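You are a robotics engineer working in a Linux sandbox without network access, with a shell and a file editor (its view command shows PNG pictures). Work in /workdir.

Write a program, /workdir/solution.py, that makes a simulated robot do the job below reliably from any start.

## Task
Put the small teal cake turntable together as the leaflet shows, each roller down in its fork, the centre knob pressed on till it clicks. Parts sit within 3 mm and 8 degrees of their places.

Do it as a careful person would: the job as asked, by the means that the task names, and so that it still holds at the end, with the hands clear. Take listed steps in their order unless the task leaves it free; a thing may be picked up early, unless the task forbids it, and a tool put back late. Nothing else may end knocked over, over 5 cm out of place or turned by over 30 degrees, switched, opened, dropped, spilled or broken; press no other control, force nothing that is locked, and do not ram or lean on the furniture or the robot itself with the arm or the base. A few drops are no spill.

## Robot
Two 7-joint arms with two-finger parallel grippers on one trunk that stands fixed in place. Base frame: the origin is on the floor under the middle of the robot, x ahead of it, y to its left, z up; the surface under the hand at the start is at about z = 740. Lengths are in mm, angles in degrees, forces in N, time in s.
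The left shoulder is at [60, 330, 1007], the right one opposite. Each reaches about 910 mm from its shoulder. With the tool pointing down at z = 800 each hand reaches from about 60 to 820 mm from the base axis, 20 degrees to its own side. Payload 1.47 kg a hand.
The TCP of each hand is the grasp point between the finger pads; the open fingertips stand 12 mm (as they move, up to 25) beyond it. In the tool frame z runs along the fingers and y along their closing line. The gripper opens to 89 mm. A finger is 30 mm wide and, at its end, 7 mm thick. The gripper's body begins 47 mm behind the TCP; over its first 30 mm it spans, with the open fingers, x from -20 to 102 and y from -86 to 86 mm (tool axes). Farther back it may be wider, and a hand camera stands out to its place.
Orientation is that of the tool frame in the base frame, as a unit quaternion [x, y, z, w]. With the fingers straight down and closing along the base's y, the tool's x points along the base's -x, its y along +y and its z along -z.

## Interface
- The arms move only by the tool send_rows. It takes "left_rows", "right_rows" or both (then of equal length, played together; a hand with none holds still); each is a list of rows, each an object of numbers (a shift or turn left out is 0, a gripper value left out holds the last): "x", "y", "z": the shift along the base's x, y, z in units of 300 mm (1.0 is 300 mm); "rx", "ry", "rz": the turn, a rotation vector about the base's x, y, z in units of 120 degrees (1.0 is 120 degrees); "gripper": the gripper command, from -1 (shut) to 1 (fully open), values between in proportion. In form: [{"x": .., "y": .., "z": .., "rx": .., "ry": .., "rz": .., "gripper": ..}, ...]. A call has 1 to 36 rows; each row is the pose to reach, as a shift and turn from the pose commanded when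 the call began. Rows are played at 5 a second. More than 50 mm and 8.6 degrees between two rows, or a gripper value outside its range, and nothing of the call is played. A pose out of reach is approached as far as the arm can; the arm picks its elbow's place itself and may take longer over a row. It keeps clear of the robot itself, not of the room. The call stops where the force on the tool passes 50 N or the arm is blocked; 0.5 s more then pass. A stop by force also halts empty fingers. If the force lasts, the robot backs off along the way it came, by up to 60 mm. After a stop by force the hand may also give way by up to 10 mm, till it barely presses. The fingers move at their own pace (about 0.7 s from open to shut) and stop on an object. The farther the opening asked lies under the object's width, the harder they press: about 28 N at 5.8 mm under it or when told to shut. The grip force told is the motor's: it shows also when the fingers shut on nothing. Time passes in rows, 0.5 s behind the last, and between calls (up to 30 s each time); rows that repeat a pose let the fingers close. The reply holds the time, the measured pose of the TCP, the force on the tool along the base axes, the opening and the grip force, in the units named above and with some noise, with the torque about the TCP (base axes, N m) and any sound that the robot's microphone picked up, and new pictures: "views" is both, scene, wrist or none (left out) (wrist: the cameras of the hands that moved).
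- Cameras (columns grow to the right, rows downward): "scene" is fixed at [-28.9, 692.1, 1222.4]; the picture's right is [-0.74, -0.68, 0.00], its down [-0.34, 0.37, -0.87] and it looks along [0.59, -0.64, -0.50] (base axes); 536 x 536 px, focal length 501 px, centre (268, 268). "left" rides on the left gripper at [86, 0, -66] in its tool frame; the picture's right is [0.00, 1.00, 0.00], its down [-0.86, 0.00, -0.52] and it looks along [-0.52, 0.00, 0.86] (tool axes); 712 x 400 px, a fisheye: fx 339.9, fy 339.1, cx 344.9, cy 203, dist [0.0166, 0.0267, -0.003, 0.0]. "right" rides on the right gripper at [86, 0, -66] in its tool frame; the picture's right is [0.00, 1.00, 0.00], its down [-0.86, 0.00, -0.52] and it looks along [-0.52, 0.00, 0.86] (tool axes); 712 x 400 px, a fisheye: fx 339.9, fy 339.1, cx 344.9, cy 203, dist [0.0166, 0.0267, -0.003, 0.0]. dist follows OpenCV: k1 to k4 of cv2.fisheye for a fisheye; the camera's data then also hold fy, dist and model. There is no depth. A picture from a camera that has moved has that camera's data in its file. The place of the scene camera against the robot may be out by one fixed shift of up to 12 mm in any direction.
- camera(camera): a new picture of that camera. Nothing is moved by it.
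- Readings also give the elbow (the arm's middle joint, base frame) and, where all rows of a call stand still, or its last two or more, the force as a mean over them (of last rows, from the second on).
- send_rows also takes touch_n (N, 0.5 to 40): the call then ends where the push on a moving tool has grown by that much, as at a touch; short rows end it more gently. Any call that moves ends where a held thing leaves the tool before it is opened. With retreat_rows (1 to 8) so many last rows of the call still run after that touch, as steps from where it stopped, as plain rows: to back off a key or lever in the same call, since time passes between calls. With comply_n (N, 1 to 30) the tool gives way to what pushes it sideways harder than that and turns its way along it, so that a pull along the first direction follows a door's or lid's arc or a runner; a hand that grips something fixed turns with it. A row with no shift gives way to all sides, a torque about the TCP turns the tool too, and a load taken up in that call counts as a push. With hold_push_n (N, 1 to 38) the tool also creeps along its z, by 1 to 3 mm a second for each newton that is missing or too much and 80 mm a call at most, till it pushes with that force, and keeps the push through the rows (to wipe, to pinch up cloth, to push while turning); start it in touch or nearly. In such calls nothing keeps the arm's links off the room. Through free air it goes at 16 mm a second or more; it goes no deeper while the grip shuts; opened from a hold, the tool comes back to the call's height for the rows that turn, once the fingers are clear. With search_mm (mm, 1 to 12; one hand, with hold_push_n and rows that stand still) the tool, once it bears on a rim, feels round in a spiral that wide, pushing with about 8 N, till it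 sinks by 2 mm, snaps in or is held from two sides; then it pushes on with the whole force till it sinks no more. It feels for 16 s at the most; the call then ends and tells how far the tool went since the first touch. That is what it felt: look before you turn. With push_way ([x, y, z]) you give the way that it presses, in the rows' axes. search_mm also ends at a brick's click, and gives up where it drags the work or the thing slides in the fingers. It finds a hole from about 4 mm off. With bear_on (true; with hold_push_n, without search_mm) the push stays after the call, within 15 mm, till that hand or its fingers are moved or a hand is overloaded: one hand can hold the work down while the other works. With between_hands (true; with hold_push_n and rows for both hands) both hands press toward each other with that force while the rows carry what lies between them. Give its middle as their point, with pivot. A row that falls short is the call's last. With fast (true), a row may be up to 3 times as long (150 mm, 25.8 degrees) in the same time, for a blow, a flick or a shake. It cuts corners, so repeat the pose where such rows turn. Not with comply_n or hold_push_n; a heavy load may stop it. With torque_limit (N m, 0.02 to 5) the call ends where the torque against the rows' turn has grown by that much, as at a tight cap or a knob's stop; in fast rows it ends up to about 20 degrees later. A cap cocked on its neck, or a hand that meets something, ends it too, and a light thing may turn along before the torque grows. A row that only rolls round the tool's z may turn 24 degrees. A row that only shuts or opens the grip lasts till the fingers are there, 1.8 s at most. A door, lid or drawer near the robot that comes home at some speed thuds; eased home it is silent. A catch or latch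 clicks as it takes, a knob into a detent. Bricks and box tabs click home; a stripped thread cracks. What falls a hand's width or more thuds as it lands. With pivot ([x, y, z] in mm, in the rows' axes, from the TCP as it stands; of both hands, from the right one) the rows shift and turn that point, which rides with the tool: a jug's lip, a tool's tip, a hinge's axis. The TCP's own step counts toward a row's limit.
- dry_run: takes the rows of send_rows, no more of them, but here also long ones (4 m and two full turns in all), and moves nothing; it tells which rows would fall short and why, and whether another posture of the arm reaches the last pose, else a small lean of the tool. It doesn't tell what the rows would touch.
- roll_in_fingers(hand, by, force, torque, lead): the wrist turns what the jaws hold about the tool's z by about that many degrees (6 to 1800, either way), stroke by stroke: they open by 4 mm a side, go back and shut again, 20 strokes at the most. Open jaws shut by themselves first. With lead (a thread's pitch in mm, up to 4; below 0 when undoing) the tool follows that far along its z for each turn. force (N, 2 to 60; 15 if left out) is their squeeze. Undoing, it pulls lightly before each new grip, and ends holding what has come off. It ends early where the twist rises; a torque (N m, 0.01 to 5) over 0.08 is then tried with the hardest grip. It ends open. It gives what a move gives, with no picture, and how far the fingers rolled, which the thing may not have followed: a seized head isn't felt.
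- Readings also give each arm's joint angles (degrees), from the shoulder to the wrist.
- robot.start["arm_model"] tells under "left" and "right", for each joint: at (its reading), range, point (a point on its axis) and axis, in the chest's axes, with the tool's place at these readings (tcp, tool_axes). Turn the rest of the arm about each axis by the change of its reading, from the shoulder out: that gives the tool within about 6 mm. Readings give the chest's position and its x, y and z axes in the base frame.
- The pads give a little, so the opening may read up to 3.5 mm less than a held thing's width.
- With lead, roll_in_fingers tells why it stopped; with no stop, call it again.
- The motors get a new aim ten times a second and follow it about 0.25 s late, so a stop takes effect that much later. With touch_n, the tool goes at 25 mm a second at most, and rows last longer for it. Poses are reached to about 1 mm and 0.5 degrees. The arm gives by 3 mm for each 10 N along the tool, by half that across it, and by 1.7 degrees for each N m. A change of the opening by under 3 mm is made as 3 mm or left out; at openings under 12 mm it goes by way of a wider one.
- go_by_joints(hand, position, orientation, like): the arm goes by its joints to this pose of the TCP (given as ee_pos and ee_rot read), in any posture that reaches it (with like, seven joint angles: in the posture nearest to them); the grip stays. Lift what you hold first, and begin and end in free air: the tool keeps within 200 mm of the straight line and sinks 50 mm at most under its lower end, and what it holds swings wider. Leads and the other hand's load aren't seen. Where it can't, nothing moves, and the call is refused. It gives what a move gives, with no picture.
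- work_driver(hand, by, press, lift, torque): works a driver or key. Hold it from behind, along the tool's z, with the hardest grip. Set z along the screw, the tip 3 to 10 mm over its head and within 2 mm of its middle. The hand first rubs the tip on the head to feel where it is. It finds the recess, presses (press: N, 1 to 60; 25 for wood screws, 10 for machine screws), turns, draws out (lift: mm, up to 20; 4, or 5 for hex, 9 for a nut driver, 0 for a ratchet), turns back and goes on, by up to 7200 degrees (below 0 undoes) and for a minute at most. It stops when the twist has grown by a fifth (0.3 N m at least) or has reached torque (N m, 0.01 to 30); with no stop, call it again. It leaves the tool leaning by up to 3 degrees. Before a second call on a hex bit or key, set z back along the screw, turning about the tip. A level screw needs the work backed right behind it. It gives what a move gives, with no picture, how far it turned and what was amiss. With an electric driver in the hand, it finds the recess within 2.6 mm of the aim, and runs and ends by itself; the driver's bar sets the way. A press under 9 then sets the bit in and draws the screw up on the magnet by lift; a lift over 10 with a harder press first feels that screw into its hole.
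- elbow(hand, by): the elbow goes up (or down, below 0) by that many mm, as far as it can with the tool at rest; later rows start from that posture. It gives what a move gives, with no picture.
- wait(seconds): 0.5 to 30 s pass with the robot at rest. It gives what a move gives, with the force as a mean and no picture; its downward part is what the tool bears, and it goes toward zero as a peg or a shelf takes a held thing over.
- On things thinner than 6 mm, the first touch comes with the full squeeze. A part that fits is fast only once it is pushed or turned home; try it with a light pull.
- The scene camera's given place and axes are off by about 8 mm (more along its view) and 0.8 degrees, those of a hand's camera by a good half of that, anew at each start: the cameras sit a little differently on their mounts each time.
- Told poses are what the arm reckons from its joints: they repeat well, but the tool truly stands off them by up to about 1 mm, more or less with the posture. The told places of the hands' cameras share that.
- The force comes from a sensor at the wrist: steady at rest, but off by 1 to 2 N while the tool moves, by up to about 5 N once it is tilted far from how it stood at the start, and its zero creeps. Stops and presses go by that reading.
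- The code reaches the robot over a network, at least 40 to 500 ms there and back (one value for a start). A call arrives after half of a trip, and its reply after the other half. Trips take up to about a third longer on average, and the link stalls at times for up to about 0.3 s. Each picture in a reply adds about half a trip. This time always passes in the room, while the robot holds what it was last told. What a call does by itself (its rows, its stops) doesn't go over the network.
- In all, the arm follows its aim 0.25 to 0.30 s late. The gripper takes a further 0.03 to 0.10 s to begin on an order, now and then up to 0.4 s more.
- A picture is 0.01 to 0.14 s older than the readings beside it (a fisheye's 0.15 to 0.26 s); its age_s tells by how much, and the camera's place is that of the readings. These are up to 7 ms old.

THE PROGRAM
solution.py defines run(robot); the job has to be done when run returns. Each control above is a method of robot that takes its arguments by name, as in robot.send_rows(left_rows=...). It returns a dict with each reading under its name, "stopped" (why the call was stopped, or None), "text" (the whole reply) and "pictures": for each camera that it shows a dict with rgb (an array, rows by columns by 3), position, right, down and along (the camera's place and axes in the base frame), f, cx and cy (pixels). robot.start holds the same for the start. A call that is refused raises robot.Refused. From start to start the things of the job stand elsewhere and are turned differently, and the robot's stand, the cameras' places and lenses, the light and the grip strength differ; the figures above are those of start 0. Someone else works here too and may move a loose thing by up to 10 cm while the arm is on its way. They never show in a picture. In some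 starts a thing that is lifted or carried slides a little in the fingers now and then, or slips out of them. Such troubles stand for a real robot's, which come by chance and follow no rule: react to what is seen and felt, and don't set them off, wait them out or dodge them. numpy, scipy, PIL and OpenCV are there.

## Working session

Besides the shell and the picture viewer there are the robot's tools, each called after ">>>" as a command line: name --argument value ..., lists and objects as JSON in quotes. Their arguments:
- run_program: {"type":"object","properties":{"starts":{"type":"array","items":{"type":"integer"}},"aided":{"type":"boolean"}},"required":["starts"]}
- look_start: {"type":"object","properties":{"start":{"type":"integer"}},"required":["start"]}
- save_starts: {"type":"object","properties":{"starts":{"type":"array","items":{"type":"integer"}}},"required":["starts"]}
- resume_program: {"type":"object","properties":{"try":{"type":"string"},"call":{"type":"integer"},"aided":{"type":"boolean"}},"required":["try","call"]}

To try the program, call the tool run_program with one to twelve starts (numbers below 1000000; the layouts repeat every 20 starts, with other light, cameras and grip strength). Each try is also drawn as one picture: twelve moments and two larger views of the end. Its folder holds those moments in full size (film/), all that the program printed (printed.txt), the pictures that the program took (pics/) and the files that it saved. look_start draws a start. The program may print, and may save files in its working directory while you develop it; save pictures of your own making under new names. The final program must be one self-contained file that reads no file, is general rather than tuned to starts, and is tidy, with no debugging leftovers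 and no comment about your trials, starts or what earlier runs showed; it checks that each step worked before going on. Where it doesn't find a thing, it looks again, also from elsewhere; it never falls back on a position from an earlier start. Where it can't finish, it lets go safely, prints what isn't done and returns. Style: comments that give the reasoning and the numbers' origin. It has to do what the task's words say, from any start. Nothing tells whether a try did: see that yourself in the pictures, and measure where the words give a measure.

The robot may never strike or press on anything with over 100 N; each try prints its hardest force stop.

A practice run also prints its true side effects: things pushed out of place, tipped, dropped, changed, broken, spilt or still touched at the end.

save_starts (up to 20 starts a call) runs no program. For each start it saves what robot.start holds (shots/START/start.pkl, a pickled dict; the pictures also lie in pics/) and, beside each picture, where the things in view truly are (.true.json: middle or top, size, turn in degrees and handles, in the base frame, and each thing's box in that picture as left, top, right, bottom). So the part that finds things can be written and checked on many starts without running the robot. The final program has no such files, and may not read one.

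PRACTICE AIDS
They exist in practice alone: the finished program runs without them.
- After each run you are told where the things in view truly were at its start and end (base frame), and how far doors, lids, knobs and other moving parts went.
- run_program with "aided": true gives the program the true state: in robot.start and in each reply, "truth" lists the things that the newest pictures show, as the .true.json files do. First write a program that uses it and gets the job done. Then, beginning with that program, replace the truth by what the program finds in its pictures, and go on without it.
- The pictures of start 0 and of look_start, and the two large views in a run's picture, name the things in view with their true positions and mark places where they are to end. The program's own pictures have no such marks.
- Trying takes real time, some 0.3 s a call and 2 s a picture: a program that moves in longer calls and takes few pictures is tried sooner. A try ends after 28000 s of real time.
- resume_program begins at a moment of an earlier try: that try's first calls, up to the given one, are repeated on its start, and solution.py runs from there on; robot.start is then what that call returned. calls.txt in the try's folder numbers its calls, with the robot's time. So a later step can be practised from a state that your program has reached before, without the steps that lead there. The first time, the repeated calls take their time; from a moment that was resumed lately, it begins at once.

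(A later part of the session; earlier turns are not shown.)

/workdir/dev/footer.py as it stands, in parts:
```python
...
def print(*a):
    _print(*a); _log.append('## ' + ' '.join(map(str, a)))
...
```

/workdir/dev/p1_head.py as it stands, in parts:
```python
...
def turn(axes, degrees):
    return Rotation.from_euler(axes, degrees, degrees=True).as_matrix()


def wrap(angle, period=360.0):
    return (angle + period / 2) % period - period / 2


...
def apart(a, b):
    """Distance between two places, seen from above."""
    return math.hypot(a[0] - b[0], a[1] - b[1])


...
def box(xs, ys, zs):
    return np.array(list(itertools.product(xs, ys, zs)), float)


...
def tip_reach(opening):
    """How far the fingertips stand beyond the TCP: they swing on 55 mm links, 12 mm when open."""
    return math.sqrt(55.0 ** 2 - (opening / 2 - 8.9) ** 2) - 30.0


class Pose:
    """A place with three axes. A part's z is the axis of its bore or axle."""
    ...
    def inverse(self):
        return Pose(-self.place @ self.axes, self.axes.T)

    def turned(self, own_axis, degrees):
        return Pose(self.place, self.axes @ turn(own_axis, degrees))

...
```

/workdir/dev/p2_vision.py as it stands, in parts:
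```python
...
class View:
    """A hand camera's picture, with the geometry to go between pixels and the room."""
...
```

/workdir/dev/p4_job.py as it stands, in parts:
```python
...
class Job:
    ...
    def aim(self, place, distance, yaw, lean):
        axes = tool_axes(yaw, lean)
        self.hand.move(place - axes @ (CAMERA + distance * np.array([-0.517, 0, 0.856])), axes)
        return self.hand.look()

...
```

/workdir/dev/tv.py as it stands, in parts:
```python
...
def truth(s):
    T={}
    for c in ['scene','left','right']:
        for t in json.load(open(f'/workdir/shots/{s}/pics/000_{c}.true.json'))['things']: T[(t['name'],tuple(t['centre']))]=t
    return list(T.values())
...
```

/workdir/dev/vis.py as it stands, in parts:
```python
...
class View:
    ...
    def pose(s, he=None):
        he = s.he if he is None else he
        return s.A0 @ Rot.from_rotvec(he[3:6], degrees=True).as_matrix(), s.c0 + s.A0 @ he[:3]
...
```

```bash
cd /workdir/dev; cat > t9.py <<'EOF'
from tv import *
for s in range(20):
    T=truth(s)
    L=[t for t in T if t['name']=='turntable leaflet'][0]
    tc=np.array(L['centre'][:2])+(turn('z',L['yaw']+90)@(-72.5,210,0))[:2]
    F=Pose((*tc,740)).turned('z',L['yaw']+90).inverse()
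    print(s,tc.round(),round(L['yaw']+90),end=' ')
    for t in T:
        n=t['name']
        if n=='turntable roller': continue
        if n in ('bronze bush','roller cage','centre knob','small platter') or 'foot' in n or 'hold' in n or 'roller' in n:
            print(n.split()[-1],F(np.array(t['centre'],float))[:2].round().astype(int),f"d{apart(t['centre'],(60,330)):.0f}",end=' ')
    print()
    if s<3:
        for t in T: print('    ',t['name'],F(np.array(t['centre'],float)).round(),t.get('size'),t.get('yaw'),[k for k in t if k not in('name','centre','size','yaw','box','tilt')])
EOF
python3 t9.py; grep -n "left the\|leaves\|slip" ../runs/017_start*/log.txt | cut -c1-330 | head -5; cat ../runs/013_start0/printed.txt | head -70
```

```text
0 [646. 235.] 0 foot [-144 -107] d487 bush [-242 -228] d472 cage [-160 -335] d606 platter [-190  107] d397 knob [-162 -230] d535 holder [  6 118] d592 holder [-102 -600] d847 
     turntable foot [-144. -107.   31.] [160.0, 160.0, 62.0] -84.0 ['foot_top_z']
     bronze bush [-242. -228.    9.] [22.0, 22.0, 19.0] -75.0 ['foot_top_z']
     roller cage [-160. -335.    9.] [123.0, 129.0, 18.0] -1.0 ['foot_top_z']
     turntable roller [-24. 172.  19.] [22.0, 22.0, 26.0] -90.0 ['foot_top_z']
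     turntable roller [-24. 118.  19.] [22.0, 22.0, 26.0] -90.0 ['foot_top_z']
     turntable roller [-24.  64.  19.] [22.0, 22.0, 26.0] -90.0 ['foot_top_z']
     turntable roller [ 34. 144.  19.] [22.0, 22.0, 26.0] -90.0 ['foot_top_z']
     turntable roller [34. 90. 19.] [22.0, 22.0, 26.0] -90.0 ['foot_top_z']
     small platter [-190.  107.    9.] [190.0, 190.0, 19.0] 100.0 ['foot_top_z']
     centre knob [-162. -230.    7.] [22.0, 22.0, 15.0] 159.0 ['foot_top_z']
     turntable leaflet [  72. -210.  143.] [420.0, 145.0, 287.0] -90.0 ['foot_top_z']
     cocoa tin [-264.  345.   64.] [86.0, 86.0, 128.0] -90.0 ['foot_top_z']
     silicone seal [-102. -564.   44.] [40.0, 40.0, 6.0] -90.0 ['foot_top_z']
     roller holder [  6. 118.   6.] [150.0, 100.0, 12.0] -90.0 ['foot_top_z']
     nozzle holder [-102. -600.   22.] [130.0, 60.0, 44.0] -90.0 ['foot_top_z']
     star nozzle [-102. -634.   34.] [39.0, 39.0, 57.0] -90.0 ['foot_top_z']
1 [696. 235.] 0 foot [-106  -93] d562 bush [-202 -227] d541 cage [-100 -397] d728 platter [-140  122] d497 knob [-256 -313] d558 holder [-102 -600] d877 
     turntable foot [-106.  -93.   31.] [160.0, 160.0, 62.0] -88.0 ['foot_top_z']
     bronze bush [-202. -227.    9.] [22.0, 22.0, 19.0] 121.0 ['foot_top_z']
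     roller cage [-100. -397.    9.] [123.0, 129.0, 18.0] -84.0 ['foot_top_z']
     turntable roller [  6. 164.  19.] [22.0, 22.0, 26.0] -88.0 ['foot_top_z']
     turntable roller [  8. 110.  19.] [22.0, 22.0, 26.0] -88.0 ['foot_top_z']
     turntable roller [10. 56. 19.] [22.0, 22.0, 26.0] -88.0 ['foot_top_z']
     turntable roller [ 66. 139.  19.] [22.0, 22.0, 26.0] -88.0 ['foot_top_z']
     turntable roller [68. 85. 19.] [22.0, 22.0, 26.0] -88.0 ['foot_top_z']
     small platter [-140.  122.    9.] [190.0, 190.0, 19.0] 174.0 ['foot_top_z']
     centre knob [-256. -313.    7.] [22.0, 22.0, 15.0] -137.0 ['foot_top_z']
     turntable leaflet [  72. -210.  143.] [420.0, 145.0, 287.0] -90.0 ['foot_top_z']
     silicone seal [-102. -564.   44.] [40.0, 40.0, 6.0] -90.0 ['foot_top_z']
     cocoa tin [-264.  345.   64.] [86.0, 86.0, 128.0] -90.0 ['foot_top_z']
     nozzle holder [-102. -600.   22.] [130.0, 60.0, 44.0] -90.0 ['foot_top_z']
2 [626. 187.] 0 foot [-106 -131] d536 bush [-42  -5] d544 cage [-112 -376] d690 platter [-128  175] d439 knob [-222 -123] d436 holder [ 58 163] d625 
     turntable foot [-106. -131.   31.] [160.0, 160.0, 62.0] -92.0 ['foot_top_z']
     bronze bush [-42.  -5.   9.] [22.0, 22.0, 19.0] 178.0 ['foot_top_z']
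     roller cage [-112. -376.    9.] [123.0, 129.0, 18.0] 21.0 ['foot_top_z']
     turntable roller [ 30. 216.  19.] [22.0, 22.0, 26.0] -90.0 ['foot_top_z']
     turntable roller [ 30. 162.  19.] [22.0, 22.0, 26.0] -90.0 ['foot_top_z']
     turntable roller [ 30. 108.  19.] [22.0, 22.0, 26.0] -90.0 ['foot_top_z']
     turntable roller [ 88. 189.  19.] [22.0, 22.0, 26.0] -90.0 ['foot_top_z']
     turntable roller [ 88. 135.  19.] [22.0, 22.0, 26.0] -90.0 ['foot_top_z']
     small platter [-128.  175.    9.] [190.0, 190.0, 19.0] -162.0 ['foot_top_z']
     centre knob [-222. -123.    7.] [22.0, 22.0, 15.0] -53.0 ['foot_top_z']
     turntable leaflet [  72. -210.  143.] [420.0, 145.0, 287.0] -90.0 ['foot_top_z']
     cocoa tin [-244.  393.   64.] [86.0, 86.0, 128.0] -90.0 ['foot_top_z']
     silicone seal [ -82. -516.   44.] [40.0, 40.0, 6.0] -90.0 ['foot_top_z']
     choc spread jar [ -4. 443.  56.] [78.0, 78.0, 112.0] -90.0 ['foot_top_z']
     roller holder [ 58. 163.   6.] [150.0, 100.0, 12.0] -90.0 ['foot_top_z']
     birthday candle [-180.  541.   48.] [14.0, 14.0, 81.0] -90.0 ['foot_top_z']
3 [596. 322.] 0 foot [-126 -157] d442 bush [-258 -129] d310 cage [-150 -361] d533 platter [-130  146] d428 knob [-234   15] d302 holder [-100 -587] d737 
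4 [646. 235.] 0 foot [-156 -123] d483 bush [ -38 -230] d637 cage [-166 -369] d627 platter [-134  109] d452 knob [-272 -222] d446 holder [ 42 105] d629 
5 [546. 285.] 0 foot [-104 -133] d422 bush [-254 -330] d441 cage [-126 -387] d563 platter [-154   97] d337 knob [-236 -145] d315 holder [ 36 137] d530 holder [-102 -600] d751 
6 [575. 229.] 3 foot [-111 -106] d461 bush [ -97 -222] d540 cage [-152 -325] d577 platter [-149  143] d360 knob [-239  -72] d336 holder [ 58 163] d568 
7 [565. 199.] 1 foot [-111 -128] d474 bush [-193 -267] d512 cage [-119 -387] d652 platter [-112  145] d390 knob [ -85 -247] d569 holder [ -80 -562] d820 holder [ 66 158] d569 
8 [646. 235.] 0 foot [-142 -112] d490 bush [-236 -232] d480 cage [-112 -285] d608 platter [-198  118] d389 knob [-256 -319] d530 holder [ 14 124] d602 
9 [543. 220.] -1 foot [-151 -180] d437 bush [-266 -224] d392 cage [-160 -366] d569 platter [-153   66] d334 knob [ -36 -234] d560 holder [ 36 137] d523 holder [ -88 -587] d795 
10 [646. 285.] 0 foot [-188 -232] d486 bush [ -58 -247] d603 cage [-164 -428] d634 platter [-170   96] d419 knob [-172  -77] d433 holder [ 34 107] d623 holder [-102 -600] d807 
11 [646. 235.] 0 foot [-130 -155] d520 bush [-264  -58] d357 cage [-130 -395] d669 platter [-158   87] d428 knob [ -38 -277] d662 holder [ 30 132] d617 holder [-102 -600] d847 
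12 [637. 228.] -1 foot [-118 -143] d518 bush [-242  -91] d384 cage [-166 -379] d627 platter [-145   58] d435 knob [-59 214] d534 holder [ 35 146] d617 
13 [546. 235.] 0 foot [-120 -153] d443 bush [-232 -254] d432 cage [-108 -355] d588 platter [-166  122] d322 knob [-238 -318] d482 holder [ 24 116] d510 
14 [646. 235.] 0 foot [-130 -126] d508 bush [-238 -265] d501 cage [-180 -399] d639 platter [-124  117] d463 knob [-132 -272] d584 holder [ 38 115] d625 
15 [644. 205.] -3 foot [-127 -153] d525 bush [-250 -182] d438 cage [-192 -353] d598 platter [-158   95] d432 knob [-257 -110] d390 holder [ 17 131] d607 
16 [630. 257.] 1 foot [-185 -141] d444 bush [-65 -87] d531 cage [-124 -358] d626 platter [-144   74] d425 knob [-257 -314] d505 holder [54 98] d623 holder [ -95 -570] d807 
17 [646. 235.] 0 foot [-154 -138] d491 bush [-230 -378] d592 cage [-104 -354] d659 platter [-128   91] d458 knob [-274  -72] d355 holder [-102 -600] d847 
18 [626. 224.] 2 foot [-117  -62] d483 bush [-239   46] d333 cage [-152 -285] d580 platter [-120  195] d447 knob [-82  46] d487 holder [ 69 157] d632 
19 [546. 235.] 0 foot [-132 -117] d413 bush [-274 -397] d536 cage [-144 -329] d545 platter [-170  156] d322 knob [-280 -166] d333 holder [12 96] d498 
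../runs/017_start10/log.txt:19:43.0 l n8  at [587.4 108.6 813.2] yaw 0 err [-0.4  0.2  0.4] f [-0.2 -0.1  0.4] w 14.8 j [46, 33, -26, 102, 18, 49, -169] stopped in row 8 (left hand): the held thing left the tool; the commanded pose is now the measured one
../runs/017_start10/log.txt:21:##    MISHAP bronze bush stopped in row 8 (left hand): the held thing left the tool; the comman at [-0.4 70.2 45.4] ends [  6.6 -14.6 749. ] 0
../runs/017_start10/log.txt:31:62.9 l n4  at [ 482.6 -142.6  815.6] yaw -0 err [ 0.   0.3 -0.1] f [-0.3  0.2  0.4] w 29.1 j [61, 43, -17, 83, 14, 57, -140] stopped in row 4 (left hand): the held thing left the tool; the commanded pose is now the measured one
../runs/017_start10/log.txt:33:##    MISHAP roller cage stopped in row 4 (left hand): the held thing left the tool; the comman at [ 0.   0.3 44.9] ends [ -1.6   1.6 749. ] 0
../runs/017_start10/log.txt:109:198.3 l n8  at [475.3 253.8 812.6] yaw -0 err [ -0.2 -24.7  -0.1] f [ 0.1 -0.1  0.3] w 15.1 j [27, 6, -16, 138, 3, 36, -172] stopped in row 7 (left hand): the held thing left the tool; the commanded pose is now the measured one
calibrated [ 2.87 -2.29  4.6  -0.3   0.32 -0.01] [503.51 128.24 760.22] 0.9210526315789473
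bush [[404.1, 7.2, 740.7, 0.0]]
cage [[486.6, -100.4, 739.3, -1.3]]
roller [[623.6, 406.8, 758.9, 2.4], [622.2, 298.7, 759.8, 2.3], [682.0, 379.5, 759.1, 4.0], [681.2, 325.4, 759.5, 4.5], [622.8, 352.6, 759.7, 3.9]]
platter [[457.0, 341.6, 739.9, 99.5]]
knob [[484.8, 4.8, 740.2, 0.0]]
fit_bush
  inspect bush [404.46   7.56 740.41   0.     0.     0.  ] 0.96
  gripped 21.2 [-0.36  0.24 -0.88] [0.1 0.  0. ]
  held [ 0.59 -0.28 -2.01  0.   10.75  0.06] 0.64
  foot [503.64 128.62 760.29] 0.9
  lowered [ 0.58 -0.07 -0.3 ] [-0.4 -0.1  2.8] False
  bush (array([503.75, 128.91, 761.82,   0.  ,   0.  ,   0.  ]), np.float64(0.7391304347826086))
fit_cage
  inspect cage [486.38 -99.49 740.    -1.26   0.     0.  ] 0.88
  gripped 36.0 [ 0.42 -0.01  0.24] [0.1 0.1 0.5]
  held [-0.4  -0.01  0.46 -3.56 -0.63  0.73] 0.22
  foot [503.71 128.48 760.19] 0.64
  lowered [ 0.34 -0.45  0.2 ] [-0.1  0.6  1.9] False
  cage [503.73 128.42 760.2   -7.56   0.     0.  ] 0.8687214611872146
fit_rollers
  inspect roller [621.26 299.11 760.72   0.36   0.     0.  ] 1.0
  gripped 22.0 [-0.46  0.19 -0.28] [-0.2 -0.3  0.3]
  held [0.09 0.22 0.29 0.   0.85 0.  ] 1.0
  foot [503.47 128.4  760.23] 0.55
  cage [503.72 128.39 760.22  -7.57   0.     0.  ] 0.78
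  lowered [ 0.53 -0.13  3.4 ] [-1.  -0.4  1.3] False
  roller [-0.04  0.36  2.38 -1.05 -0.28  0.  ] 0.56
  inspect roller [621.67 352.88 760.54  -0.47   0.     0.  ] 0.9
  gripped 21.6 [ 0.73 -0.08  0.42] [-0.1 -0.3  0.3]
  held [0.12 0.03 1.2  0.   0.67 0.01] 0.95
  foot [503.46 128.4  760.34] 0.49
  cage [504.7  128.48 760.22  -7.72   0.     0.  ] 0.79
  lowered [-0.73  0.22 13.7 ] [-2.1 -1.2 -0.9] True
  roller [-0.1   0.05  1.55  0.07 -0.67  0.  ] 0.45
  inspect roller [622.75 406.83 759.74   0.02   0.     0.  ] 0.94
  gripped 21.6 [-1.15  0.17  0.22] [-0.2 -0.4  0.1]
  held [ 0.27 -0.09  0.29  0.    0.7   0.01] 0.9
  foot [503.43 128.24 760.32] 0.59
  cage [504.53 128.52 760.22  -7.25   0.     0.  ] 0.74
  lowered [0.53 0.34 3.01] [-0.1 -0.1  0.2] False
  roller [-0.17  0.09  2.   -1.5  -0.53  0.  ] 0.76
  inspect roller [680.77 325.51 759.33   0.44   0.     0.  ] 0.94
  gripped 22.0 [ 0.22 -0.    0.52] [ 0.6 -0.6  0.3]
  held [ 0.   -0.01 -0.35  0.    0.42 -0.  ] 0.65
  foot [503.41 128.43 760.23] 0.38
  cage [504.23 128.82 760.22  -7.84   0.     0.  ] 0.6
  lowered [-0.47  0.13  3.51] [0.4 0.2 0. ] False
  roller [ 0.23 -0.05  0.67 -1.95  0.47  0.  ] 0.67
  inspect roller [680.96 379.57 759.09   1.01   0.     0.  ] 0.97
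  gripped 21.6 [-0.47  0.15 -0.48] [-0.3 -0.1 -0.3]
  held [ 0.33  0.33 -0.25  0.    0.46 -0.  ] 0.5
  foot [503.46 128.16 760.22] 0.54
  cage [504.46 128.34 760.22  -7.8    0.     0.  ] 0.67
  lowered [-0.16  0.29  3.2 ] [0.  0.2 0.4] True
  roller [ 0.11 -0.06  0.44 -0.85  0.02  0.  ] 0.65
fit_platter
Traceback (most recent call last):
  File "solution.py", line 772, in run
    try: _run(robot)
         ~~~~^^^^^^^
  File "solution.py", line 745, in run
    step()
    ~~~~^^
  File "solution.py", line 711, in fit_platter
    hand.move(pose[:3] + offset + (0, 0, 60), axes)
```

```bash
cd /workdir/dev; cat > p3_hand.py <<'EOF'


# -------------------------------------------------------------------------------------- hands

class Unfinished(Exception):
    """The job can't go on."""


class Mishap(Exception):
    """This go at a step failed; the step may be tried again."""


OPEN = 89.0
GIVE = 0.3              # mm that the arm yields for each newton along the tool
STRETCH = 22            # rows to a call: at 8 degrees each they stay under half a turn
CAMERA_AT, CAMERA_LOOKS = np.array([86.0, 0.0, -66.0]), np.array([-0.517, 0.0, 0.856])


def tool_axes(yaw, lean=0.0):
    """Fingers down, the camera looking towards yaw. A lean above 0 takes the wrist to its side."""
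    return turn('ZY', (yaw, 180 - lean))


def wrist_yaw(tool):
    """Between -90 and 270, the span that the last joint covers without unwinding."""
    return wrap(tool.yaw - 90) + 90


def between(start, goal, step):
    """Poses of the tool on the straight way, at most step mm and 8 degrees apart."""
    yaw, last_yaw = wrist_yaw(start), wrist_yaw(goal)
    leaning, last_leaning = turn('z', -yaw) @ start.axes, turn('z', -last_yaw) @ goal.axes
    swing = Rotation.from_matrix(last_leaning @ leaning.T).as_rotvec(degrees=True)
    shift = goal.place - start.place
    count = math.ceil(max(np.linalg.norm(shift) / step, math.hypot(last_yaw - yaw, *swing) / 8, 1))
    return [Pose(start.place + done * shift, turn('z', yaw + done * (last_yaw - yaw))
                 @ Rotation.from_rotvec(done * swing, degrees=True).as_matrix() @ leaning)
            for done in np.arange(1, count + 1) / count]


def hand_outline(opening):
    """Points on the outside of the gripper, in the tool frame."""
    inner, tip = opening / 2, tip_reach(opening)
    half = np.vstack([
        box((-15, -5, 5, 15), (inner, inner + 7), (tip,)),          # fingertip
        box((-15, 0, 15), (inner + 11,), (tip - 9, tip - 40)),      # finger
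        box((-7, 7), (53 + 0.37 * opening,), (-48,)),               # knuckle
        box((-20, 28), (0, 26, 52), (-47,)),                        # body
        box((-37, 37), (0, 42), (-150, -200, -250)),                # wrist
        box((-55,), (15,), (-85, -118)),                            # the box on its back
        box((75, 107), (15,), (-66, -97))])                         # camera
    return np.vstack([half, half * (1, -1, 1)])


class Hand:
    """One arm with its gripper and camera."""

    def __init__(self, robot, side):
        self.robot, self.side = robot, side
        self.mount = np.zeros(6)
        self.take(robot.start)
        self.aim = self.pose        # the pose that the rows of the next call start from

    def take(self, reply):
        self.reply = reply
        self.pose = Pose(reply[self.side + '_ee_pos'],
                         Rotation.from_quat(reply[self.side + '_ee_rot']).as_matrix())
        self.opening = reply[self.side + '_grip_width']
        self.force = np.array(reply[self.side + '_contact_force'], float)
        self.joints = reply[self.side + '_joint angles']

    def call(self, control, **arguments):
        """Gives why the call was stopped, or None."""
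        try:
            self.take(control(**arguments))
        except self.robot.Refused as refusal:
            raise Mishap(f'a call was refused: {refusal}')
        return self.reply['stopped']

    def send(self, rows, **options):
        return self.call(self.robot.send_rows, **{self.side + '_rows': rows}, **options)

    def row(self, pose, opening):
        swing = Rotation.from_matrix(pose.axes @ self.aim.axes.T).as_rotvec(degrees=True)
        row = dict(zip(('x', 'y', 'z', 'rx', 'ry', 'rz'),
                       map(float, [*(pose.place - self.aim.place) / 300, *swing / 120])))
        return row if opening is None else {**row, 'gripper': opening / 44.5 - 1}

    def go(self, *goals, opening=None, step=40.0, **options):
        """Go through the poses, step mm a row at the most. Gives why it was stopped, or None."""
        way = [self.aim]
        for goal in goals:
            way += between(way[-1], goal, step)
        for first in range(1, len(way), STRETCH):
            stretch = way[first:first + STRETCH]
            stopped = self.send([self.row(pose, opening) for pose in stretch], **options)
            miss = self.pose.place - stretch[-1].place
            if stopped or np.linalg.norm(miss) > 6:
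                self.aim = self.pose
                return stopped or 'the arm fell short'
            # A call ends some 0.4 mm off, anew each time, so only part of a miss is worth chasing.
            both = Rotation.from_matrix([stretch[-1].axes, self.pose.axes])
            self.aim = Pose(stretch[-1].place + 0.4 * miss, both.mean([0.6, 0.4]).as_matrix())
        return None

    def move(self, *goals, **options):
        """A move that has to arrive."""
        stopped = self.go(*goals, **options)
        if stopped:
            raise Mishap(stopped)

    def unwind(self, goal, joints):
        self.call(self.robot.go_by_joints, hand=self.side, position=goal.place.tolist(),
                  orientation=Rotation.from_matrix(goal.axes).as_quat().tolist(), like=joints)
        self.aim = self.pose

    def grip(self, opening):
        self.send([{'gripper': opening / 44.5 - 1}])

    def wait(self, seconds):
        self.call(self.robot.wait, seconds=seconds)

    def look(self):
        """A picture is up to 0.26 s older than its camera's place, so the arm rests first."""
        self.wait(0.5)
        return View(self.robot.camera(camera=self.side)['pictures'][self.side], self)

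    def press(self, force):
        """Push straight down for 2.4 s, then take the load off. Gives the lowest height and the sounds."""
        rest = self.force[2]
        stopped = self.send([{}] * 12, hold_push_n=force, push_way=[0, 0, -1])
        lowest, text = self.pose.place[2], self.reply['text']
        # Fingers that opened under the arm's spring would shoot down past the part.
        for _ in range(4):
            self.aim = self.pose
            if self.force[2] - rest < 3:
                break
            self.go(self.pose + GIVE * (self.force[2] - rest) * Z, step=4)
        return lowest, text, stopped
EOF
grep -n "hold_push\|pressed" ../runs/01[345]*/log.txt | cut -c1-700 | head -20; cat ex7.py
```

```text
../runs/013_start2/log.txt:272:321.1 l n12 {'hold_push_n': 36} at [524.9  55.1 828. ] yaw -0 err [ 2.9 -1.4 -4.5] f [-8.1  7.2 35.5] w 21.6 j [-10, 32, 45, 109, -29, 51, -130] 
../runs/013_start2/log.txt:273:##   pressed [ 2.66 -1.26  7.4  -0.11  0.23  0.23] [-8.1  7.2 35.5]  [329.1, -430.0, 1060.4]
../runs/013_start3/log.txt:301:340.9 l n12 {'hold_push_n': 36} at [471.5 164.7 816.8] yaw 16 err [  1.1   1.3 -14.4] f [-10.4  11.   34.8] w 21.6 j [127, -40, -101, 130, -52, 54, -105] heard: snap
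../runs/013_start3/log.txt:302:##   pressed [ 1.    0.59 -3.4   0.   -0.02  0.11] [-10.4  11.   34.8] 9, 1060.2]

def _run(robot):
    L, R = Hand(robot, 'left'), Hand(robot, 'right')
    R.move(PARKED, tool_axes(-30))
    L.take(robot.go_by_joints(hand='left', position=[420, 200, 1050], orientation=Rotation.from_matrix(tool_axes(15, 0)).as_quat().tolist(), like=[43, -18, -50, 126, -13, 76, -165]))
    out = []
    R.take(robot.go_by_joints(hand='right', position=[400, -110, 1200], orientation=Rotation.from_matrix(tool_axes(90, 59)).as_quat().tolist()))
    print(R.tcp, R.reply['right_joint angles'])
    for yaw, w in ((0, 32), (45, 32), (90, 32), (180, 32), (270, 32), (270, 46), (270, 89)):
        L.move(np.array([400, 170, 1100.]), tool_axes((yaw + L.yaw) / 2 if yaw > 100 else yaw, 0), w)
        L.move(np.array([400, 170, 1100.]), tool_axes(yaw, 0), w)
        R.look(); out.append((L.tcp, L.axes, L.opening))
    _pickle.dump(out, open('left.pkl', 'wb'))
```

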